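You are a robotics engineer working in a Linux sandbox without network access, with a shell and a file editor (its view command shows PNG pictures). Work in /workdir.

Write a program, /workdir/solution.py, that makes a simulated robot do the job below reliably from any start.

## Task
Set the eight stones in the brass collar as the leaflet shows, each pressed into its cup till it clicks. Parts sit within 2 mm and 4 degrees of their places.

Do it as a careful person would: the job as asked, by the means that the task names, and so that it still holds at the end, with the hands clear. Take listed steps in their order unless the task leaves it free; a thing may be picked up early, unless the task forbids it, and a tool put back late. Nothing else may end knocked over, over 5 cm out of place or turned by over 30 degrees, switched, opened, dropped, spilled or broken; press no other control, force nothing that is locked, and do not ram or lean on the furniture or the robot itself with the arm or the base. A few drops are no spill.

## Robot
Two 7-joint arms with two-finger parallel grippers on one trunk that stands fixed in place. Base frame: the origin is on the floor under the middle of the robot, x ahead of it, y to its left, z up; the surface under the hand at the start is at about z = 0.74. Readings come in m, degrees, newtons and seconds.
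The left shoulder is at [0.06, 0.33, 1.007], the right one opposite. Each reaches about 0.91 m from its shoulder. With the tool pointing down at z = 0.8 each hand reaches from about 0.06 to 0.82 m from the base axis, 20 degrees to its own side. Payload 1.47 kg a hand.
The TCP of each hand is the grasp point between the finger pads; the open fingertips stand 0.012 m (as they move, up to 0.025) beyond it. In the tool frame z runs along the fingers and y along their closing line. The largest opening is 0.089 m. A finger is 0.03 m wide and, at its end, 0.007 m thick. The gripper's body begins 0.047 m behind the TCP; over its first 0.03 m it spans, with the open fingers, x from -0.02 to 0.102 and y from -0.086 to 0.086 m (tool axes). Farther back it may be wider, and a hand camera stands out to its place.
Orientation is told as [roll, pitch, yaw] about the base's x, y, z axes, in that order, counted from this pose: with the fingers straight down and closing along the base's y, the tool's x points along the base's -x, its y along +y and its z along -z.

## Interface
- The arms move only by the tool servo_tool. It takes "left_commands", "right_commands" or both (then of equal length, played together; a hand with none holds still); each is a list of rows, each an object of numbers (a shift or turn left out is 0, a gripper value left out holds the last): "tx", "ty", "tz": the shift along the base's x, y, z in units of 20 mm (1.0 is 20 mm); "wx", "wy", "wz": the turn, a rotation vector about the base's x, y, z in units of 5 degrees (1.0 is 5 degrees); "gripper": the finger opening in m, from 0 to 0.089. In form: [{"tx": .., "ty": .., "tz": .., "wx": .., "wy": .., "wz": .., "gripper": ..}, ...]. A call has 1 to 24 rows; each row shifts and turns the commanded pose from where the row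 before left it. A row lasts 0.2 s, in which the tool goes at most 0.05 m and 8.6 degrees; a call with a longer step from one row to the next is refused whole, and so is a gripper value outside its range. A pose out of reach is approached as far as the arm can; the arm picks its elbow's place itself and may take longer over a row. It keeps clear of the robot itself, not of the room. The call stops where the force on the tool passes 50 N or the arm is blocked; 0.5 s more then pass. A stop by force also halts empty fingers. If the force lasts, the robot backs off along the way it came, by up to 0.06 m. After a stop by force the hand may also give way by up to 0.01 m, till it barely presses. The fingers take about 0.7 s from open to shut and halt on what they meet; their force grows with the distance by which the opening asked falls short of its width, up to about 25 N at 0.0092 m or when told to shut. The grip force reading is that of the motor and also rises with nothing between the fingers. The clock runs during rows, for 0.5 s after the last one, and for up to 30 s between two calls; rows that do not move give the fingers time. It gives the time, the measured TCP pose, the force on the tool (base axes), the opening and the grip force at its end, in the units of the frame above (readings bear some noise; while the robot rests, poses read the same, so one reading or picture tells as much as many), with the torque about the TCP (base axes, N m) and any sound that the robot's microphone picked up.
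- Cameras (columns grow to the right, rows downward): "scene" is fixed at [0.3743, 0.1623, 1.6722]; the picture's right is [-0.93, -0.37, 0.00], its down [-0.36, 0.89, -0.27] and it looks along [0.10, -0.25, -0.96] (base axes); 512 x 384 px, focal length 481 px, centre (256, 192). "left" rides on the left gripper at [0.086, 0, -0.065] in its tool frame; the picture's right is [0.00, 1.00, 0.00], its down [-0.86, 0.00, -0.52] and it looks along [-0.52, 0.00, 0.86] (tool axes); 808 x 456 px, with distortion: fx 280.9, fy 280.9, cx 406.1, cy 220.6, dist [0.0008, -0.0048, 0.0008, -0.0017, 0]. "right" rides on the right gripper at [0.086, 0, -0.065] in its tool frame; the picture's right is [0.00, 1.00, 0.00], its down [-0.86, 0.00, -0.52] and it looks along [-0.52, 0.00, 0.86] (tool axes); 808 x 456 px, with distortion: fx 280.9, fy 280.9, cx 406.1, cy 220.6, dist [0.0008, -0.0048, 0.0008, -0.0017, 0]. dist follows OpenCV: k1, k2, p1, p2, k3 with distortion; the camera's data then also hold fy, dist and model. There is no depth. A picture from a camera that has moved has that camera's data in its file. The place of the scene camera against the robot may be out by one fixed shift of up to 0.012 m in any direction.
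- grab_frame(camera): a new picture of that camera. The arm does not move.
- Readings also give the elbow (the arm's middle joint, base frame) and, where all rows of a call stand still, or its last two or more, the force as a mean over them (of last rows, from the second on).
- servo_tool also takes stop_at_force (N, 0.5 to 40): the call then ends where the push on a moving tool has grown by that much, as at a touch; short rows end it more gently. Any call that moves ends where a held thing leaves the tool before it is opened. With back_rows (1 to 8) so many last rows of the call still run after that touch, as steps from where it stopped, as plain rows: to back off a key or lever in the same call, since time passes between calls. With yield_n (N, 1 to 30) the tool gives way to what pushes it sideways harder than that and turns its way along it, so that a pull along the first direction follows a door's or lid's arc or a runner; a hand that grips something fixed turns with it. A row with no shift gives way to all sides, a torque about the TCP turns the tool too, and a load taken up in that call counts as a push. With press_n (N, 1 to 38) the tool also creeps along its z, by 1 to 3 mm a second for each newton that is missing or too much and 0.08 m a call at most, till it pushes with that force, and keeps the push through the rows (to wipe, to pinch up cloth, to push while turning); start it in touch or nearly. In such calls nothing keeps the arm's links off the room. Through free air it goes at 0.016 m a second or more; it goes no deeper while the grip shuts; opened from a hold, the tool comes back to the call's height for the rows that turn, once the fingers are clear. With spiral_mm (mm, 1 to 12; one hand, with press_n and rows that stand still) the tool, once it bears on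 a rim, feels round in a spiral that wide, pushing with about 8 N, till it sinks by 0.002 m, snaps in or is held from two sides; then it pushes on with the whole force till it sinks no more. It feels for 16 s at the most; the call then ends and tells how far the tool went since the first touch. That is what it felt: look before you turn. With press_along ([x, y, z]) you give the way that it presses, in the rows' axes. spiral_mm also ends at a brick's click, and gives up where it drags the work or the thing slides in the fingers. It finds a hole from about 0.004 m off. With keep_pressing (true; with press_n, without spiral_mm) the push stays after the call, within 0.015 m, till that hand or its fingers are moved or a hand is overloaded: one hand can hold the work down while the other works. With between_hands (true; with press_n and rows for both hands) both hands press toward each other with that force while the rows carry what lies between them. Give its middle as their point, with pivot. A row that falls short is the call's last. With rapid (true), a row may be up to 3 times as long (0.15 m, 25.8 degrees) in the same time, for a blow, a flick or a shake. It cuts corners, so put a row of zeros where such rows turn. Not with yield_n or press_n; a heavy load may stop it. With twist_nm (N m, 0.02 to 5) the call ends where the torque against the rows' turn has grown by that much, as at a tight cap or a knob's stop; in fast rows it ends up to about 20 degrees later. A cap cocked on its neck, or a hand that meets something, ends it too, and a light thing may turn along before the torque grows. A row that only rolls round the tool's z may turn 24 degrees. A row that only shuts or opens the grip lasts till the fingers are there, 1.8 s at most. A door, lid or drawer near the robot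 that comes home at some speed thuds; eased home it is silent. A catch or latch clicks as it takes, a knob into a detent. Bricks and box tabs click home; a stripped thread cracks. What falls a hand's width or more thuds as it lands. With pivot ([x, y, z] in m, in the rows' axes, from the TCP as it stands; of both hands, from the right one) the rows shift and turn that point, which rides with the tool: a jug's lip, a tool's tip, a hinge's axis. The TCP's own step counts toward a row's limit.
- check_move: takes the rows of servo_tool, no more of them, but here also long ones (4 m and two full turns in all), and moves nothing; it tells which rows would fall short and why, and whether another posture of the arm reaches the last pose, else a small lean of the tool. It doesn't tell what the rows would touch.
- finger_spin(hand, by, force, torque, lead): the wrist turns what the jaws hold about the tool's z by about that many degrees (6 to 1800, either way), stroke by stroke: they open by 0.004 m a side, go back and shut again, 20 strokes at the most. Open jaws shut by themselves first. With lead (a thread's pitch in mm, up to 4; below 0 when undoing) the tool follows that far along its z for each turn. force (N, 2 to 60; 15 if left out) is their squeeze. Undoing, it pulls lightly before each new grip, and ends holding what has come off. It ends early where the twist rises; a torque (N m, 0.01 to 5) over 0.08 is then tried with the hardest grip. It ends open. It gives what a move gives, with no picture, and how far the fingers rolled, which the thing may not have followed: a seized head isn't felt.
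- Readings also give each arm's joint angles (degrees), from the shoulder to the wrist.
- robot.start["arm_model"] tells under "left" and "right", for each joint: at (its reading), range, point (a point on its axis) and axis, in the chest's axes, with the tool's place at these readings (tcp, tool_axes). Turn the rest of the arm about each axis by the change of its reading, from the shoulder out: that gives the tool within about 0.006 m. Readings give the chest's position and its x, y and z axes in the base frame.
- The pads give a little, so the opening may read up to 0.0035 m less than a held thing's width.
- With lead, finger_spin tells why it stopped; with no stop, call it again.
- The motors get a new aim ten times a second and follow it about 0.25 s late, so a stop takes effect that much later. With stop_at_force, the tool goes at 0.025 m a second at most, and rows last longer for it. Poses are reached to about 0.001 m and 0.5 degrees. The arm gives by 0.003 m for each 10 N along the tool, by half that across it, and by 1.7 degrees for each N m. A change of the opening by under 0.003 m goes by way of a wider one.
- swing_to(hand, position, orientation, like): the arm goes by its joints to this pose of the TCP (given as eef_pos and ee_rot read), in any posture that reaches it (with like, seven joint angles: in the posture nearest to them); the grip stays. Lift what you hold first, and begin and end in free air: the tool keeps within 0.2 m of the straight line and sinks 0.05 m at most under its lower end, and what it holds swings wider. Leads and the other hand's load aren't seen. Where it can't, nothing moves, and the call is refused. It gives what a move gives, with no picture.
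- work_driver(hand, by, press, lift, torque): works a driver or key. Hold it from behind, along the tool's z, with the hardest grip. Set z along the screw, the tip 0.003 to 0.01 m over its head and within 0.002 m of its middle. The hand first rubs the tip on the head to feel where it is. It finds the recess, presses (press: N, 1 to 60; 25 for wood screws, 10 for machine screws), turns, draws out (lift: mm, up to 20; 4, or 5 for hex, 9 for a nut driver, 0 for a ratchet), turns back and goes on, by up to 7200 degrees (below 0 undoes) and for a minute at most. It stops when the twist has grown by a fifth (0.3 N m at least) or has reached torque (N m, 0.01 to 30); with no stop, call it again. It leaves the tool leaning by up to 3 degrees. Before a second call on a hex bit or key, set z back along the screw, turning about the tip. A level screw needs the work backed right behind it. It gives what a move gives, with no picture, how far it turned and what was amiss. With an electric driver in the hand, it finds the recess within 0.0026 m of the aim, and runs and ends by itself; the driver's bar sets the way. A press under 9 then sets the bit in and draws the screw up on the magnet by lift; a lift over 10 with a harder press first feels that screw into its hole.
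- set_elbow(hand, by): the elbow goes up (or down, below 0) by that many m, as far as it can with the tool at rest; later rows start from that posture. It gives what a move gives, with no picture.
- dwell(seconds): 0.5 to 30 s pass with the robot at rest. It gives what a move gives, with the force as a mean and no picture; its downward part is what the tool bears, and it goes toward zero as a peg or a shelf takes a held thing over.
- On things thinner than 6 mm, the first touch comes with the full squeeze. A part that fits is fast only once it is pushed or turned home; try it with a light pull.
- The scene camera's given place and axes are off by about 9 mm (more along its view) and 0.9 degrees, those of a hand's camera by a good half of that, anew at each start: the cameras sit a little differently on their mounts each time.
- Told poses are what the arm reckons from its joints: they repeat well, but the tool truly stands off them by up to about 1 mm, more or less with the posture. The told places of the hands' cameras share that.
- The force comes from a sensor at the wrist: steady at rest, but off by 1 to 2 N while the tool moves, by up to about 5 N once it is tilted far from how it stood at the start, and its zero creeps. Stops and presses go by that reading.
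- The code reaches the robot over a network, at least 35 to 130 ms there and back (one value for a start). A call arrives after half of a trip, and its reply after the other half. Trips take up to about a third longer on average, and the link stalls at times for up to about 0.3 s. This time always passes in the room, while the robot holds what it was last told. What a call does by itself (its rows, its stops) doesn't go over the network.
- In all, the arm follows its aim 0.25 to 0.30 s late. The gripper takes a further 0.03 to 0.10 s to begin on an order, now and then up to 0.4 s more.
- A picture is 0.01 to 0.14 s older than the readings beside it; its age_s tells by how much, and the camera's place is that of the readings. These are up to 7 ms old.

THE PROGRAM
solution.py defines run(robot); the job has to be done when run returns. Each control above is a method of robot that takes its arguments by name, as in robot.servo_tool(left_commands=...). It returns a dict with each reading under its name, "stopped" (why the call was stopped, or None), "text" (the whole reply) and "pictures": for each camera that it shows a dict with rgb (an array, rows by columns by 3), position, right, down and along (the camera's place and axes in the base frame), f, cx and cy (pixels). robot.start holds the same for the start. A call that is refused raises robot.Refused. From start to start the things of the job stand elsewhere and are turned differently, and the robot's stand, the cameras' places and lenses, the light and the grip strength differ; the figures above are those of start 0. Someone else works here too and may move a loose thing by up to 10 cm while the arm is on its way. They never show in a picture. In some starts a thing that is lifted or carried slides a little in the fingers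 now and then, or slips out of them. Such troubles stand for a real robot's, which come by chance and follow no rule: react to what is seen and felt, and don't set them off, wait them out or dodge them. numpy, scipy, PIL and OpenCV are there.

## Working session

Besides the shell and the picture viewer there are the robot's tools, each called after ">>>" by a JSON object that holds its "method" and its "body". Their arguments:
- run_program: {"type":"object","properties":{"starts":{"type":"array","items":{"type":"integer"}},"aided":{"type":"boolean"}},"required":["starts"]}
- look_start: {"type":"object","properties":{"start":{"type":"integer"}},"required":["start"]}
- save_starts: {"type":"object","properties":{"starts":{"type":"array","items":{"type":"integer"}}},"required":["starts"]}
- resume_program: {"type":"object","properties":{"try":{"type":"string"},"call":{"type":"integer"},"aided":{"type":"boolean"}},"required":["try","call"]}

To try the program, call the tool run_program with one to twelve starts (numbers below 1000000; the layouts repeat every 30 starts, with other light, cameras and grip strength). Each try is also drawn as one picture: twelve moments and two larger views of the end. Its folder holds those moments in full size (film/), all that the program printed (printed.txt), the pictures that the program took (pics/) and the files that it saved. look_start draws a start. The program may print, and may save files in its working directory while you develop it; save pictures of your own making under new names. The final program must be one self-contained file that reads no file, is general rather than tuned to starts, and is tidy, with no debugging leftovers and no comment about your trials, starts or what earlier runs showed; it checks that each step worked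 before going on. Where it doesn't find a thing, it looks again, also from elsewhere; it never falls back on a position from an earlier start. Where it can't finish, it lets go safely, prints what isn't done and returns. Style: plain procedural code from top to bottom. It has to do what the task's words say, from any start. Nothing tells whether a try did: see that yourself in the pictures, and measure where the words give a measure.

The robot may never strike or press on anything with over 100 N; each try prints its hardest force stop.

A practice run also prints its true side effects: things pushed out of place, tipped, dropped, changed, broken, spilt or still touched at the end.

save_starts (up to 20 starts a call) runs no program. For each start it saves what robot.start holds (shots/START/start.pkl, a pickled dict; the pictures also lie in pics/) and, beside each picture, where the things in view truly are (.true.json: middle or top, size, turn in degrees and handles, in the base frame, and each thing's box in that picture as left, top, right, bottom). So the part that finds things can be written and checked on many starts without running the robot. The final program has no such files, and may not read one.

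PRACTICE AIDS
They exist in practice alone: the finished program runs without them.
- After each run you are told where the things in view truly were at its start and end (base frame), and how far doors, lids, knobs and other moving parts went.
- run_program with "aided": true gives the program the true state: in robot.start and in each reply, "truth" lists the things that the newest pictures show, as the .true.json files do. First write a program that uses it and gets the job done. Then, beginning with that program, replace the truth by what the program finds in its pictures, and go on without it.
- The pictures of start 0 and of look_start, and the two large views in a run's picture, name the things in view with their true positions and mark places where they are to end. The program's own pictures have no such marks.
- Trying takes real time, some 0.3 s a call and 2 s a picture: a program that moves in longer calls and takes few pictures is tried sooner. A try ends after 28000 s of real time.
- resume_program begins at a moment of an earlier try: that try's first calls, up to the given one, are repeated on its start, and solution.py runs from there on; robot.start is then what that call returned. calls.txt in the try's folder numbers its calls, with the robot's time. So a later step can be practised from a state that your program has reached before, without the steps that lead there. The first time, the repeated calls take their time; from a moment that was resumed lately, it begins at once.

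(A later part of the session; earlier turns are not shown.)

```bash
cd /workdir/dev; cat p3.py
```

```text
# ---------------------------------------------------------------- where a hand can go

def tool_axes(pose):
    """The tool's axes, as columns, at one pose or at many."""
    pose = np.asarray(pose)
    ahead, left = heading(pose[..., 3]), heading(pose[..., 3] + 90.0)
    sin, cos = np.sin(np.radians(pose[..., 4:])), np.cos(np.radians(pose[..., 4:]))
    return np.stack([-cos * ahead - sin * UP, left, sin * ahead - cos * UP], axis=-1)


def shifted(pose, shift):
    return pose + np.append(shift, [0.0, 0.0])


def shoulder(hand):
    return SHOULDER * [1.0, SIDE[hand], 1.0]


def mirrored(hand, pose):
    """A pose of the left hand, or its mirror image for the right one."""
    return np.asarray(pose) * [1.0, SIDE[hand], 1.0, SIDE[hand], 1.0]


def other_hand(hand):
    return "right" if hand == "left" else "left"


def bearing(hand, points):
    offset = np.asarray(points)[..., :2] - shoulder(hand)[:2]
    return np.degrees(np.arctan2(offset[..., 1], offset[..., 0]))


def hand_balls(poses):
    return poses[:, None, :3] + np.swapaxes(tool_axes(poses) @ HAND_BALLS[:, :3].T, 1, 2)


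def leaflet_clearance(job, poses):
    return (leaflet_distance(job["leaflet"], hand_balls(poses)) - HAND_BALLS[:, 3]).min(axis=1)


def wrist_reach(hand, poses):
    """How far the arm is stretched, from the shoulder to the wrist's joint."""
    along = tool_axes(poses)[:, :, 2]
    arm = poses[:, :3] - WRIST_BACK * along - shoulder(hand)
    axial = (arm * along).sum(axis=1)
    return np.hypot(axial, np.linalg.norm(arm - axial[:, None] * along, axis=1) - WRIST_OFFSET)


def pose_prices(job, hand, poses):
    """How awkward each pose is; infinite if it is out of reach or too near the leaflet or the resting hand."""
    wrist = poses[:, :3] - WRIST_BACK * tool_axes(poses)[:, :, 2]
    reach = wrist_reach(hand, poses)
    twist = SIDE[hand] * (poses[:, 3] - bearing(hand, wrist))
    clearance = leaflet_clearance(job, poses)
    resting = mirrored(other_hand(hand), REST_POSE)
    apart = np.hypot(level_distance(wrist, resting), np.maximum(0, resting[2] - wrist[:, 2]))
    jutting = np.maximum(0, (np.abs(hand_balls(poses)[..., 1]) + HAND_BALLS[:, 3]).max(axis=1) - ROBOT_HALF_WIDTH)
    allowed = ((WRIST_REACH[0] < reach) & (reach < WRIST_REACH[1]) & (clearance > 0.012) & (apart > 0.21)
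               & np.where(np.abs(poses[:, 4]) < 40, (20 < twist) & (twist < 335), (45 < twist) & (twist < 100)))
    price = (60 * np.maximum(0, reach - 0.605) + 15 * np.maximum(0, 0.24 - reach) + 10 * np.maximum(0, 0.27 - apart)
             + 40 * np.maximum(0, 0.045 - clearance) + np.interp(twist, (20, 40, 70, 200, 335), (0.4, 0.1, 0, 0.3, 1.1)))
    return np.where(allowed, price + 12 * jutting, np.inf)


def grip_poses(foot, grip, yaws):
    """The poses, one for each yaw, at which the fingers hold a stone that has its foot here."""
    tilt, across, height, _ = grip
    poses = np.column_stack([np.zeros((len(yaws), 3)), yaws, np.full(len(yaws), tilt)])
    slant = np.sin(np.radians(tilt))
    edge = foot + (height + FINGER_HALF_WIDTH * abs(slant) - across * slant) * UP
    poses[:, :3] = edge - tool_axes(poses) @ [across, 0.0, FINGER_END]
    return poses


def finger_clearance(poses, inner, outer, discs):
    """The level gap between the discs (x, y, radius) and the fingers while they open from inner to outer."""
    if not len(discs):
        return np.full(len(poses), 1.0)
    offsets = discs[:, :2] - (poses[:, :3] + tool_axes(poses)[:, :, 2] * (FINGER_END - 0.003))[:, None, :2]
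    across = np.abs((offsets * heading(poses[:, 3:4])[..., :2]).sum(axis=2))
    closing = np.abs((offsets * heading(poses[:, 3:4] + 90.0)[..., :2]).sum(axis=2))
    beyond = np.maximum(inner / 2 - closing, closing - outer / 2 - FINGER_THICKNESS)
    return (np.hypot(np.maximum(across - FINGER_HALF_WIDTH, 0), np.maximum(beyond, 0)) - discs[:, 2]).min(axis=1)


def cup_place(job, cup):
    return to_base(job["collar"], cup_floor(cup))


def free_cups(job, kind):
    return [cup for cup in range(len(CUPS)) if CUPS[cup][0] == kind and cup not in job["filled"]]


def collar_discs(job):
    """Discs (x, y, radius) that cover the raised parts of the collar."""
    wire = to_base(job["collar"], NECK_RADIUS * heading(np.arange(0.0, 360.0, 8.0)))
    return np.array([(*cup_place(job, cup)[:2], RADIUS[kind] + 0.003) for cup, (kind, _, _) in enumerate(CUPS)]
                    + [(x, y, 0.003) for x, y, _ in wire])


def obstacles(job, but=None, height=0.0):
    """Discs that cover what stands higher over the table than this, but for one stone."""
    discs = [(*stone["foot"][:2], RADIUS[stone["kind"]] + 0.002) for stone in job["loose"] if stone is not but]
    discs += [(*cup_place(job, cup)[:2], RADIUS[CUPS[cup][0]]) for cup in job["filled"]]
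    if height < RIM_TOP + 0.0005:
        discs += list(collar_discs(job))
    return np.array(discs)


def on_collar(job, stone):
    discs = collar_discs(job)
    return (level_distance(stone["foot"], discs) - discs[:, 2]).min() < RADIUS[stone["kind"]] + 0.002


def grip_options(job, hand, grip, stone, foot, gap):
    """The poses at which a hand can hold the stone with its foot here and open by gap, and their prices."""
    poses = grip_poses(foot, grip, bearing(hand, foot) + SIDE[hand] * np.arange(12.0, 345.0, 3.0))
    width = 2 * RADIUS[stone["kind"]]
    clearance = finger_clearance(poses, width, width + gap, obstacles(job, stone, foot[2] + grip[2] - TABLE_Z))
    crowding = np.interp(clearance, (0.001, 0.0045, 0.015), (1.9, 0.1, 0.0), left=CRAMPED)
    failures = sum((level_distance(poses, pose) < 0.02) & (np.abs(poses[:, 3] - pose[3]) < 20)
                   for pose in job["failed"][hand])
    return poses, pose_prices(job, hand, poses) + crowding + 0.7 * failures


def plan_carry(job, stone, goal, grips, put_grip=None):
    """The cheapest way for one hand to bring a stone to a goal, with one of these grips."""
    best = {"price": np.inf}
    axis = stone.get("axis", UP)
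    for hand, grip in itertools.product(SIDE, grips):
        picks, pick_prices = grip_options(job, hand, grip, stone, stone["foot"], PICK_GAP)
        puts, put_prices = grip_options(job, hand, put_grip or grip, stone, goal, RELEASE_GAP)
        if axis[2] == 0:
            askew = np.degrees(np.arccos(np.clip(-heading(picks[:, 3]) @ axis, -1, 1)))
            pick_prices += 0.1 * np.abs((askew + 45) % 90 - 45) + 1.0 * (np.abs(askew - 90) < 45)
            pick_prices[(askew > 10) & (put_grip is not None)] = np.inf
        prices = pick_prices[:, None] + put_prices + 0.001 * np.abs(picks[:, 3:4] - puts[:, 3])
        prices += grip[3] + 0.3 * (hand != job["busy"])
        pick, put = np.unravel_index(np.argmin(prices), prices.shape)
        if prices[pick, put] < best["price"]:
            best = {"price": prices[pick, put], "hand": hand, "grip": grip, "stone": stone, "cup": None,
                    "pick": picks[pick], "put": puts[put]}
    return best


def free_spots(job, near, but=None):
    """Places on the bare table, well clear of all things, the nearest first."""
    spots = job["bare"]
    discs = obstacles(job, but)
    gaps = (level_distance(spots[:, None], discs) - discs[:, 2]).min(axis=1)
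    spots = spots[(gaps > 0.045) & (leaflet_distance(job["leaflet"], spots) > 0.07)]
    return spots[np.argsort(level_distance(spots, near))]


def cheapest(plans):
    return min(plans, key=lambda plan: plan["price"], default={"price": np.inf})


def plan_setting(job, stone):
    return cheapest({**plan_carry(job, stone, cup_place(job, cup), SETTING_GRIPS), "cup": cup}
                    for cup in free_cups(job, stone["kind"]))


def plan_stop_over(job, stone, grips, put_grip=None):
    """Bring a stone to a free place on the table from which it is easily set."""
    afterwards = {**job, "loose": [other for other in job["loose"] if other is not stone]}
    plans = []
    for spot in free_spots(job, (0.48, 0.0), stone)[:48:4]:
        plans.append(plan_carry(job, stone, spot, grips, put_grip))
        plans[-1]["price"] += 2.0 + level_distance(spot, stone["foot"])
        plans[-1]["price"] += plan_setting(afterwards, {"kind": stone["kind"], "foot": spot})["price"]
    return cheapest(plans)


def plan_fetching(job, stone):
    on_its_side = stone.get("axis", UP)[2] == 0
    grips = [grip for grip in FETCHING_GRIPS if not on_its_side or grip[2] < RADIUS[stone["kind"]] - 0.002]
    return plan_stop_over(job, stone, grips)


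def plan_stone(job, stone):
    """Set a stone, or tip it toward its foot if it has fallen over; where that is hard, fetch it out first."""
    upright = stone.get("axis", UP)[2]
    if on_collar(job, stone):
        return plan_fetching(job, stone)
    if upright > 0:
        plan = plan_setting(job, stone)
    else:
        grip = DOME_DOWN_GRIP if upright < 0 else tuple(np.add(ON_SIDE_GRIP, [0.0, 0.0, RADIUS[stone["kind"]], 0.0]))
        plan = plan_stop_over(job, stone, [grip], TIPPED_GRIP)
    return plan if plan["price"] < (2.5 if upright > 0 else CRAMPED) else cheapest([plan, plan_fetching(job, stone)])


def best_plan(job, kind):
    """The plan for the next stone of a kind, or else for clearing away one that is in its way, or None."""
    def workable(plans):
        return [plan for plan in plans if plan["price"] < (CRAMPED if "axis" in plan.get("stone", {}) else np.inf)]

    wanted = [stone for stone in job["loose"] if stone["kind"] == kind]
    places = [stone["foot"] for stone in wanted] + [cup_place(job, cup) for cup in free_cups(job, kind)]
    in_the_way = [stone for stone in job["loose"]
                  if wanted and stone["kind"] != kind and level_distance(stone["foot"], places).min() < 0.045]
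    plans = (workable(plan_stone(job, stone) for stone in wanted)
             or workable(plan_fetching(job, stone) for stone in in_the_way))
    return min(plans, default=None,
               key=lambda plan: (not on_collar(job, plan["stone"]), "axis" not in plan["stone"], plan["price"]))


# ---------------------------------------------------------------- moving

def measured_pose(job, hand):
    reading = job["reading"]
    turn = Rotation.from_euler("xyz", reading[hand + "_ee_rot"], degrees=True).as_matrix()
    return np.array(reading[hand + "_eef_pos"]), turn @ tool_axes(np.zeros(5))


def hand_pose(job, hand):
    """The measured pose, with its yaw counted the way the wrist is wound."""
    position, axes = measured_pose(job, hand)
    yaw = np.degrees(np.arctan2(-axes[0, 1], axes[1, 1]))
    wound = bearing(hand, position) + SIDE[hand] * (job["reading"][hand + "_joint angles"][6] + 180.0)
    yaw += 360.0 * np.round((wound - yaw) / 360.0)
    return np.array([*position, yaw, np.degrees(np.arctan2(-axes[2, 0], -axes[2, 2]))])


def servo(job, hand, rows, **options):
    job["reading"] = job["robot"].servo_tool(**{hand + "_commands": rows}, **options)
    job["sounds"] += str(job["reading"].get("heard", ""))
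    return not job["reading"]["stopped"] and "out of reach" not in job["reading"]["text"]


def move(job, hand, pose, step=0.04, opening=None, **options):
    """Go straight to a pose. Tells whether the hand went all the way."""
    position, axes = job["aim"][hand]
    first = hand_pose(job, hand)
    count = int(max(np.linalg.norm(pose[:3] - position) / step, np.hypot(*(pose[3:] - first[3:])) / 7.0)) + 1
    rows = []
    for waypoint in np.linspace(np.append(position, first[3:]), pose, count + 1)[1:]:
        turn = Rotation.from_matrix(tool_axes(waypoint) @ axes.T).as_rotvec(degrees=True)
        parts = int(np.linalg.norm(turn) / 8.5) + 1
        values = np.append((waypoint[:3] - position) / 0.02, turn / 5.0) / parts
        rows += [dict(zip(("tx", "ty", "tz", "wx", "wy", "wz"), values.tolist())) for _ in range(parts)]
        position, axes = waypoint[:3], tool_axes(waypoint)
    if opening is not None:
        rows[0]["gripper"], job["shut"][hand] = opening, opening == 0
    arrived = all(servo(job, hand, rows[i:i + 24], **options) for i in range(0, len(rows), 24))
    job["aim"][hand] = (position, axes) if arrived else measured_pose(job, hand)
    return arrived


def settle(job, hand, pose, tolerance=0.0005):
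    """In free air, nudge the hand till its readings agree with the pose. They scatter, so each counts by half."""
    for _ in range(4):
        position, axes = measured_pose(job, hand)
        lean = np.degrees(Rotation.from_matrix(tool_axes(pose) @ axes.T).magnitude())
        if np.linalg.norm(position - pose[:3]) < tolerance and lean < 0.7:
            return
        job["aim"][hand] = (position + job["aim"][hand][0]) / 2, (axes if lean >= 0.7 else tool_axes(pose))
        if not move(job, hand, pose, 0.004, stop_at_force=8):
            return


def rise(job, hand, height=CARRY_HEIGHT + 0.005):
    """Go straight up till the fingertips are this high over the table."""
    pose = hand_pose(job, hand)
    axes = tool_axes(pose)
    lowest = pose[2] + FINGER_END * axes[2, 2] - FINGER_HALF_WIDTH * abs(axes[2, 0])
    lack = TABLE_Z + height - lowest
    return lack < 0.004 or move(job, hand, shifted(pose, lack * UP), 0.012)


def lower(job, hand, z):
    """Go gently down till what the hand holds touches, or a little past this height."""
    pose = hand_pose(job, hand)
    height = pose[2] - job["sag"][hand] - z
    if height > 0.002:
        move(job, hand, shifted(pose, -(height + 0.0015) * UP), 0.003, stop_at_force=4)


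def feel_table(job, hand, pose, height):
    """From a pose that has the fingertips this high, touch the table to learn how much lower they truly are."""
    if not move(job, hand, shifted(pose, -(height + 0.011) * UP), 0.001, stop_at_force=3):
        swung_up = 2.5 * (job["reading"][hand + "_width"] - 0.019) ** 2  # the fingers open along an arc
        sag = hand_pose(job, hand)[2] + swung_up - (pose[2] - height)
        note('sag', hand, sag * 1000, pose[4], job['reading'][hand + '_ft_force'])  # DEV
        if sag < 0.0035:
            job["sag"][hand] = sag
    else: note('sag NOT FOUND')  # DEV


def lift_elbow(job, hand):
    """Bring the elbow back up if it has swung to the side, where it could meet the room."""
    position, axes = measured_pose(job, hand)
    aside = SIDE[hand] * heading(bearing(hand, position - WRIST_BACK * axes[:, 2]) + 90.0)
    if not -0.1 < (job["reading"][hand + "_elbow"] - shoulder(hand)) @ aside < 0.05:
        before = job["reading"][hand + "_elbow"]  # DEV
        job["reading"] = job["robot"].set_elbow(hand=hand, by=0.1)
        note('elbow', hand, (before - shoulder(hand)) @ aside, (job["reading"][hand + "_elbow"] - shoulder(hand)) @ aside, (measured_pose(job, hand)[0] - position) * 1000)  # DEV


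def carries(job, hand):
    return job["shut"][hand] and job["reading"][hand + "_width"] > 0.004


def route_to(job, hand, pose):
    """Waypoints, a short way apart, that lead to a pose round the leaflet and within the arm's reach."""
    first = hand_pose(job, hand)
    routes = [[first, pose]]
    for back in (0.05, 0.1, 0.16, 0.24):
        ends = [np.append(max(min(end[0], 0.4), end[0] - back), end[1:]) for end in (first, pose)]
        routes += [[first, ends[0], pose], [first, ends[1], pose], [first, *ends, pose]]
    paths = [np.linspace(route[:-1], route[1:], 25).reshape(-1, 5) for route in routes]
    margins = [min(leaflet_clearance(job, path).min() - 0.03, 0) + min(WRIST_REACH[1] - wrist_reach(hand, path).max(), 0)
               for path in paths]
    route = next(route for route, margin in zip(routes, margins) if margin >= max(margins) - 0.002)
    return [waypoint for here, there in zip(route, route[1:])
            for waypoint in np.linspace(here, there, int(level_distance(here, there) / 0.16) + 2)[1:]]


def travel(job, hand, pose, opening=None):
    """Go to a pose above the stones, after the other hand has made room. Tells whether the hand got there."""
    if job["busy"] not in (None, hand):
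        rest(job, job["busy"])
    job["busy"] = hand
    if not rise(job, hand):
        return False
    for waypoint in route_to(job, hand, pose):
        lift_elbow(job, hand)
        if not move(job, hand, waypoint, 0.02 if carries(job, hand) else 0.04, opening):
            return False
    lift_elbow(job, hand)
    settle(job, hand, pose, 0.002)
    return True


def rest(job, hand):
    rise(job, hand, 0.07)
    travel(job, hand, mirrored(hand, REST_POSE), WIDE_OPEN)
    job["busy"] = None


def set_fingers(job, hand, opening):
    job["shut"][hand] = opening == 0
    servo(job, hand, [{"gripper": opening}])


def release(job, hand):
    """Stop pushing, open the fingers a little and draw them up."""
    move(job, hand, hand_pose(job, hand), 0.004)
    set_fingers(job, hand, job["reading"][hand + "_width"] + RELEASE_GAP + 0.0005)
    rise(job, hand, HOVER_HEIGHT + 0.005)
```

```bash
cd /workdir/dev; sed -n 1,420p p4.py
```

```text
# ---------------------------------------------------------------- looking round

def raw_view(job, hand):
    """Let the arm come to rest, and take a picture."""
    job["reading"] = job["robot"].dwell(seconds=0.5)
    job["sounds"] += str(job["reading"].get("heard", ""))
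    return read_picture(job["robot"].grab_frame(camera=hand)["pictures"][hand])


def look(job, hand):
    return remounted(raw_view(job, hand), job["mount"][hand])


def update_collar(job, view):
    """Measure the collar in a view, seeking it afresh if it has been moved. Gives the fit, or None."""
    fit = fit_collar([view], job["collar"], job["filled"], KNOWN_PLACE + KNOWN_MOUNT)
    if fit is None or level_distance(fit["place"], job["collar"]) > 0.003:
        fit = best_fit([fit, fit_collar([view], spot_collar(view), job["filled"], ROUGH_PLACE + KNOWN_MOUNT)])
    if fit is not None:
        job["collar"] = fit["place"]
        note('collar', fit['place'] * [1000, 1000, 1], fit['mount'] * 1000, fit['edges'], fit['miss'])  # DEV
    else: note('collar NOT FOUND')  # DEV
    return fit


def is_set(job, kind, foot, sight=UP):
    """Whether what is seen at foot, along this line of sight, is a stone that already sits in its cup."""
    return any(np.linalg.norm(np.cross(cup_place(job, cup) - foot, sight))
               < RADIUS[CUPS[cup][0]] + 0.004 * (CUPS[cup][0] == kind) for cup in job["filled"])


def update_stones(job, view):
    """Bring the list of loose stones up to date with a view."""
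    def gone(stone):
        around = stone["foot"] + 0.007 * UP + np.vstack([r * heading(np.arange(0.0, 360.0, 30.0)) for r in (0.003, 0.01)])
        pixels = project(view, around)
        behind_gripper = pixels[:, 1].max() > view["centre"][1] + 0.6 * view["focal"][1]
        return not behind_gripper and (labels_at(view, pixels) == TABLE).all()

    def is_sheen(stone, larger):
        radius = RADIUS[larger["kind"]]
        return RADIUS[stone["kind"]] < radius and level_distance(stone["foot"], larger["foot"]) < radius + 0.002

    earlier = [stone for stone in job["loose"] if not gone(stone)]
    fresh = []
    for kind, foot in spot_stones(view, job["collar"]):
        printed = leaflet_distance(job["leaflet"], np.linspace(foot, view["origin"], 40)).min() < -0.005
        if printed or is_set(job, kind, foot, unit(foot - view["origin"])):
            continue
        stone = {"kind": kind, "foot": foot, "range": np.linalg.norm(foot - view["origin"])}
        same = [old for old in earlier if old["kind"] == kind
                and level_distance(old["foot"], foot) < 0.008 + 0.025 * (old["range"] + stone["range"])]
        earlier = [old for old in earlier if not any(old is match for match in same)]
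        fresh.append(min([stone, *same], key=lambda seen: seen["range"] + 0.05 * (seen is not stone)))
    job["loose"] = [stone for stone in fresh + earlier if not any(is_sheen(stone, other) for other in fresh + earlier)]


def lookouts():
    """Hands and poses from which the table is searched, the widest views first."""
    for pose in ((0.45, 0.2, 1.06, 5.0, 0.0), (0.58, 0.25, 1.06, 30.0, 0.0), (0.45, 0.02, 0.95, 0.0, 0.0),
                 (0.42, 0.22, 0.92, 20.0, -10.0), (0.52, 0.25, 0.93, 80.0, 0.0), (0.64, 0.25, 1.07, 60.0, 0.0)):
        for hand in SIDE:
            yield hand, mirrored(hand, pose)


def first_survey(job):
    """Find the leaflet and the collar. Gives the pictures that were used, with their hands, or None."""
    shots = [(hand, read_picture(job["robot"].start["pictures"][hand])) for hand in SIDE]
    for count, (hand, pose) in enumerate(lookouts()):
        if job["leaflet"] is not None:
            travel(job, hand, pose)
        elif pose[2] > TABLE_Z + LEAFLET_HEIGHT + 0.04:
            rise(job, hand, LEAFLET_HEIGHT + 0.02)
            move(job, hand, pose)
        else:
            continue
        shots.append((hand, raw_view(job, hand)))
        if count % 2 == 0:
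            continue
        if job["leaflet"] is None:
            job["leaflet"] = spot_leaflet([view for _, view in shots])
        fit = best_fit(fit_collar([view], spot_collar(view), [], ROUGH_PLACE + ROUGH_MOUNT) for _, view in shots[-2:])
        if fit is not None:
            job["collar"] = fit["place"]
        if job["collar"] is not None and job["leaflet"] is not None:
            return shots
    return None


def collar_viewpoint(job, hand, twist):
    """A pose, with the wrist wound by about twist, from which the whole collar is seen close up, or None."""
    middle = to_base(job["collar"], [0.04, 0.0, 0.0])
    poses, prices = [], []
    for turn, height, back, aside in itertools.product((0, -15, 15), (0.09, 0.13, 0.18), (-0.04, 0, 0.04, 0.08),
                                                       np.arange(-0.15, 0.16, 0.05)):
        yaw = bearing(hand, middle) + SIDE[hand] * (twist + turn)
        if -0.3 * height < back < 1.1 * height - 0.07:
            poses.append([*(middle + height * UP + turned([0.02 - back, aside, 0.0], yaw)), yaw, 0.0])
            prices.append(0.02 * abs(turn) + 30 * (height + abs(back) + abs(aside)))
    prices = np.array(prices) + pose_prices(job, hand, np.array(poses))
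    return np.array(poses[np.argmin(prices)]) if np.isfinite(prices.min()) else None


def calibrate(job, hand):
    """Learn how a hand's camera sits on its mount from views of the collar from several sides."""
    for twists in ((35, 100, 165), (55, 125, 195), (40, 80, 145), (70, 140, 210)):
        views = []
        for twist in twists:
            pose = collar_viewpoint(job, hand, twist)
            if pose is None or not travel(job, hand, pose, WIDE_OPEN):
                continue
            view = raw_view(job, hand)
            place = spot_collar(view)
            if place is not None:
                job["collar"] = place
                views.append(view)
        fit = fit_collar(views, job["collar"], job["filled"], ROUGH_PLACE + ROUGH_MOUNT, (20, 12, 6, 3, 2))
        if fit is not None:
            job["mount"][hand], job["collar"] = fit["mount"], fit["place"]
            note('cal', hand, len(views), fit['place'] * [1000, 1000, 1], fit['mount'] * 1000, fit['edges'], fit['miss'], [np.linalg.norm(remounted(a, fit['mount'])['origin'] - b['origin']) * 1000 for a, b in zip(views, fit['views'])])  # DEV
            return True
        note('CAL FAILED')  # DEV
    return False


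def bare_table(views):
    """Points in the middle of the table, well inside its edge."""
    spots = table_grid((0.34, -0.24), (0.68, 0.25), 0.02).reshape(-1, 3)
    shown = [np.any([labels_at(view, project(view, spots - [back, 0.0, 0.0])) == TABLE for view in views], axis=0)
             for back in (0.0, 0.02, 0.04, 0.06)]
    return spots[np.all(shown, axis=0)]


def all_found(job):
    return all(sum(stone["kind"] == kind for stone in job["loose"]) >= len(free_cups(job, kind)) for kind in RADIUS)


def look_round(job, hand):
    """Look with an empty hand, and note where the collar and the loose stones are."""
    view = look(job, hand)
    update_collar(job, view)
    update_stones(job, view)


def look_from_above(job, hand):
    rise(job, hand)
    set_fingers(job, hand, WIDE_OPEN)
    rise(job, hand, 0.09)
    look_round(job, hand)


def next_plan(job, kind):
    """The plan for the next stone of a kind, or None. Searches the table while a stone is unaccounted for."""
    close_ups = [(hand, collar_viewpoint(job, hand, twist)) for hand in SIDE for twist in (50, 165)]
    places = list(lookouts())
    for hand, pose in places[:2] + close_ups + places[2:]:
        plan = best_plan(job, kind) if all_found(job) else None
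        if plan is not None:
            return plan
        if pose is not None and np.isfinite(pose_prices(job, hand, pose[None])[0]) and travel(job, hand, pose, WIDE_OPEN):
            note('SEARCH', hand, pose)  # DEV
            look_round(job, hand)
    return best_plan(job, kind)


# ---------------------------------------------------------------- handling a stone

def nearest_loose(job, kind, foot, within):
    near = [stone for stone in job["loose"] if stone["kind"] == kind and level_distance(stone["foot"], foot) < within]
    return min(near, key=lambda stone: level_distance(stone["foot"], foot), default=None)


def forget(job, stone):
    job["loose"] = [other for other in job["loose"] if other is not stone]


def examine(job, plan):
    """Look closely at the planned stone from three sides, and note just how it lies."""
    hand, stone, kind = plan["hand"], plan["stone"], plan["stone"]["kind"]
    above = shifted(plan["pick"], HOVER_HEIGHT * UP)
    sides = np.array([shifted(above, turned([0.0, aside, 0.0], above[3])) + [0.0, 0.0, 0.0, turn, 0.0]
                      for aside, turn in ((0.09, 0.0), (-0.09, 0.0), (0.0, 60.0), (0.0, -60.0))])
    prices = pose_prices(job, hand, sides) + [0.0, 0.0, 0.4, 0.4]
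    views = []
    for pose in [*(sides[side] for side in np.argsort(prices)[:2] if np.isfinite(prices[side])), above]:
        travel(job, hand, pose, 2 * RADIUS[kind] + PICK_GAP)
        views.append(look(job, hand))
        update_stones(job, views[-1])
        stone = nearest_loose(job, kind, stone["foot"], 0.025)
        if stone is None:
            note('GONE')  # DEV
            return
    fit = fit_lie(views, kind, stone["foot"], RIM_TOP * on_collar(job, stone), job["trust"][kind])
    if fit["cover"] < 0.4 or is_set(job, kind, fit["foot"]):
        note('PHANTOM')  # DEV
        forget(job, stone)
    elif fit["miss"] < 1.6 or stone.get("examined"):
        stone.update(foot=fit["foot"], axis=fit["axis"], range=0.0)
    stone["examined"] = True


def pick(job, plan):
    """Take the planned stone. Gives its foot in the camera's frame, or None if it is not in the hand."""
    hand, stone, pose, kind = plan["hand"], plan["stone"], plan["pick"], plan["stone"]["kind"]
    width = 2 * RADIUS[kind]
    forget(job, stone)
    if not (travel(job, hand, shifted(pose, CARRY_HEIGHT * UP), width + PICK_GAP)
            and move(job, hand, pose, 0.005, stop_at_force=5)):
        return None
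    view = look(job, hand)
    seen = fit_stone([view], kind, stone["foot"], stone["axis"])
    sight = unit(stone["foot"] - view["origin"])
    aside = np.cross(sight, np.cross(seen["foot"] - stone["foot"], sight))
    note('low', (seen['foot'] - stone['foot']) @ tool_axes(pose) * 1000, seen['miss'], seen['cover'])  # DEV
    if seen["cover"] < 0.4 or np.linalg.norm(aside) > 0.003:
        return None
    if not on_collar(job, stone) and finger_clearance(pose[None], width, width + PICK_GAP, collar_discs(job))[0] > 0.01:
        feel_table(job, hand, pose, plan["grip"][2])
    pose = shifted(pose, [*aside[:2], job["sag"][hand]])
    move(job, hand, pose, 0.003)
    settle(job, hand, pose, 0.0007)
    set_fingers(job, hand, width + 0.004)
    set_fingers(job, hand, 0.0)
    view = look(job, hand)
    held = fit_stone([view], kind, seen["foot"], stone["axis"])
    note('held', job['reading'][hand + '_width'], (held['foot'] - measured_pose(job, hand)[0]) @ tool_axes(pose) * 1000, (held['foot'] - seen['foot']) @ tool_axes(pose) * 1000, held['miss'], held['cover'])  # DEV
    by_its_wall = -0.004 < job["reading"][hand + "_width"] - width < 0.002
    if not carries(job, hand) or not (by_its_wall or plan["cup"] is None):
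        release(job, hand)
        return None
    # The fingers hide much of the stone, so the earlier looks count too for its place across them.
    ahead = [(fit["foot"] - held["foot"]) @ heading(pose[3]) for fit in (stone, seen, held)]
    foot = held["foot"] + heading(pose[3]) * (ahead[0] + np.median(ahead)) / 2
    return {"kind": kind, "foot": view["axes"] @ (foot - view["origin"])}


def put_down(job, hand, pose):
    """Stand the stone on the table, if it is still in the hand."""
    if carries(job, hand):
        travel(job, hand, shifted(pose, CARRY_HEIGHT * UP))
    if carries(job, hand):
        lower(job, hand, pose[2])
        release(job, hand)


def line_up(job, hand, held, cup):
    """Look at the collar past the held stone. Gives the pose that seats the stone in its cup, or None."""
    fit = update_collar(job, look(job, hand))
    if fit is None or not carries(job, hand):
        return None
    foot = fit["views"][0]["origin"] + held["foot"] @ fit["views"][0]["axes"]
    note('inhand', 0, 0, 0, 'to cup', (cup_place(job, cup) - foot) @ tool_axes(hand_pose(job, hand)) * 1000)  # DEV
    return shifted(hand_pose(job, hand), cup_place(job, cup) - foot)


def bring_over_cup(job, plan, held):
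    """Hold the stone just over its cup, following the collar if it is moved. Gives the seating pose, or None."""
    hand, cup = plan["hand"], plan["cup"]
    for _ in range(3):
        poses, prices = grip_options(job, hand, plan["grip"], held, cup_place(job, cup), RELEASE_GAP)
        prices += 0.001 * np.abs(poses[:, 3] - hand_pose(job, hand)[3])
        planned = poses[np.argmin(prices)]
        if prices.min() >= CRAMPED or not travel(job, hand, shifted(planned, CARRY_HEIGHT * UP)):
            return None
        pose = line_up(job, hand, held, cup)
        if pose is not None and level_distance(pose, planned) < 0.006:
            move(job, hand, shifted(pose, 0.007 * UP), 0.005, stop_at_force=5)
            pose = line_up(job, hand, held, cup)
        if pose is None or level_distance(pose, planned) < 0.006:
            return pose
    return None


def clicked(job):
    return "snap" in job["sounds"]


def press(job, hand, pose):
    """Push the held stone down past its seating pose, by steps till it clicks, and then stop pushing."""
    settle(job, hand, shifted(pose, 0.006 * UP))
    for depth in (0.003, 0.006, 0.009):
        on_rim = depth > 0.006 and hand_pose(job, hand)[2] > pose[2] + 0.002
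        if clicked(job) or on_rim or not carries(job, hand):
            break
        move(job, hand, shifted(pose, -depth * UP), 0.0015)
        note('press', depth, job['sounds'], (measured_pose(job, hand)[0] - pose[:3]) * 1000, job['reading'][hand + '_ft_force'])  # DEV
    move(job, hand, hand_pose(job, hand), 0.004)


def insert(job, plan, held):
    """Carry the held stone to its cup and press it in. Gives "clicked", "jammed" or "missed".

    A stone that goes in without a click, as the fingers bear on the rim, is left there to be pressed from above.
    """
    hand = plan["hand"]
    job["sounds"] = ""
    for nudge in (0.0, 0.0012, -0.0012):
        pose = bring_over_cup(job, plan, held)
        if pose is not None and not clicked(job):
            press(job, hand, shifted(pose, nudge * heading(pose[3])))
        if clicked(job):
            return "clicked"
        if pose is None or not carries(job, hand):
            return "missed"
        if hand_pose(job, hand)[2] < pose[2] + 0.001:
            release(job, hand)
            return "missed"
    return "jammed"


def press_from_above(job, plan, cup):
    """Push on a stone that lies in its cup with the shut fingertips. Tells whether it has clicked."""
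    hand, pose = plan["hand"], plan["pick"]
    top = cup_place(job, cup) + (STONE_WALL + DOME_RISE * RADIUS[CUPS[cup][0]]) * UP
    touch = shifted(pose, top - plan["stone"]["foot"] - plan["grip"][2] * UP)
    if travel(job, hand, shifted(touch, 0.02 * UP)):
        set_fingers(job, hand, 0.0)
        move(job, hand, shifted(touch, -0.009 * UP), 0.002, stop_at_force=10)
        rise(job, hand)
    note('PRESSED FROM ABOVE', job['sounds'])  # DEV
    return clicked(job)


def seated(job, hand, cups):
    """Those of these cups in which the hand's camera shows the right stone in its place."""
    fit = update_collar(job, look(job, hand))
    if fit is None:
        return []
    stones = [fit_stone(fit["views"], CUPS[cup][0], cup_place(job, cup), sunk=0.003) for cup in cups]
    note('seated', [(cup, level_distance(s['foot'], cup_place(job, cup)) * 1000, s['miss'], s['cover']) for cup, s in zip(cups, stones)])  # DEV
    return [cup for cup, stone in zip(cups, stones)
            if stone["cover"] > 0.3 and level_distance(stone["foot"], cup_place(job, cup)) < 0.002]


def inspect(job, cups):
    """Look the collar over, from several sides if need be. Gives those cups whose stone is not seen in its place."""
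    for hand, twist in itertools.product(sorted(SIDE, key=lambda hand: hand != job["busy"]), (50, 165)):
        pose = collar_viewpoint(job, hand, twist)
        if cups and pose is not None and travel(job, hand, pose, WIDE_OPEN):
            seen = seated(job, hand, cups)
            cups = [cup for cup in cups if cup not in seen]
    return cups


def carry_out(job, plan):
    """Pick the planned stone up and bring it to its cup or its stop-over. Tells whether it now sits in its cup."""
    hand, kind = plan["hand"], plan["stone"]["kind"]
    held = pick(job, plan)
    if held is None:
        note('FAILED pick')  # DEV
        job["failed"][hand].append(plan["pick"])
        job["trust"][kind] = min(job["trust"][kind], TRUST["touched"])
    elif plan["cup"] is None:
        put_down(job, hand, plan["put"])
        job["trust"][kind] = TRUST["touched"]
    else:
        outcome = insert(job, plan, held)
        if outcome == "clicked":
            lower(job, hand, plan["put"][2])
            release(job, hand)
            if seated(job, hand, [plan["cup"]]) or not inspect(job, [plan["cup"]]):
                return True
        elif carries(job, hand):
            job["failed"][hand].append(plan["put"])
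            put_down(job, hand, plan["pick"])
        note('FAILED insert', outcome)  # DEV
        job["trust"][kind] = TRUST["jammed" if outcome == "jammed" else "touched"]
    return False


def set_stone(job, kind):
    """Set one stone of this kind. Gives its cup, or None if that could not be done."""
    job["sounds"] = ""
    for _ in range(30):
        plan = next_plan(job, kind)
        if plan is None:
            return None
        stone = plan["stone"]
        note('PLAN', NAME[kind], plan["hand"], plan['cup'], plan['grip'], plan['price'], plan['pick'], plan['put'])  # DEV
        if "axis" not in stone:
            examine(job, plan)
            continue
        for cup in free_cups(job, kind) if stone["kind"] == kind else []:
            in_cup = stone["axis"][2] != 0 and level_distance(stone["foot"], cup_place(job, cup)) < 0.003
            if in_cup and press_from_above(job, plan, cup):
                forget(job, stone)
                return cup
        if carry_out(job, plan):
            return plan["cup"]
        look_from_above(job, plan["hand"])
    return None


# ---------------------------------------------------------------- the job

def get_bearings(job):
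    """Find the leaflet, the collar and the stones, and calibrate the cameras. Tells whether that worked."""
    shots = first_survey(job)
    if shots is None:
        return False
    rest(job, "right")
    if not all(calibrate(job, hand) for hand in SIDE):
        return False
    views = [remounted(view, job["mount"][hand]) for hand, view in shots]
    leaflet = spot_leaflet(views)
    job["leaflet"] = job["leaflet"] if leaflet is None else leaflet
    job["bare"] = bare_table(views)
    for view in views:
        update_stones(job, view)
    note('loose', [(NAME[s['kind']], s['foot'][:2] * 1000) for s in job['loose']])  # DEV
    return True


def set_all(job):
    """Set the stones in the leaflet's order, and look the finished collar over."""
    if not get_bearings(job):
        print("The collar or the leaflet was not found.")
        return
    mischief(job)  # DEV
    for kind, _, _ in CUPS:
```

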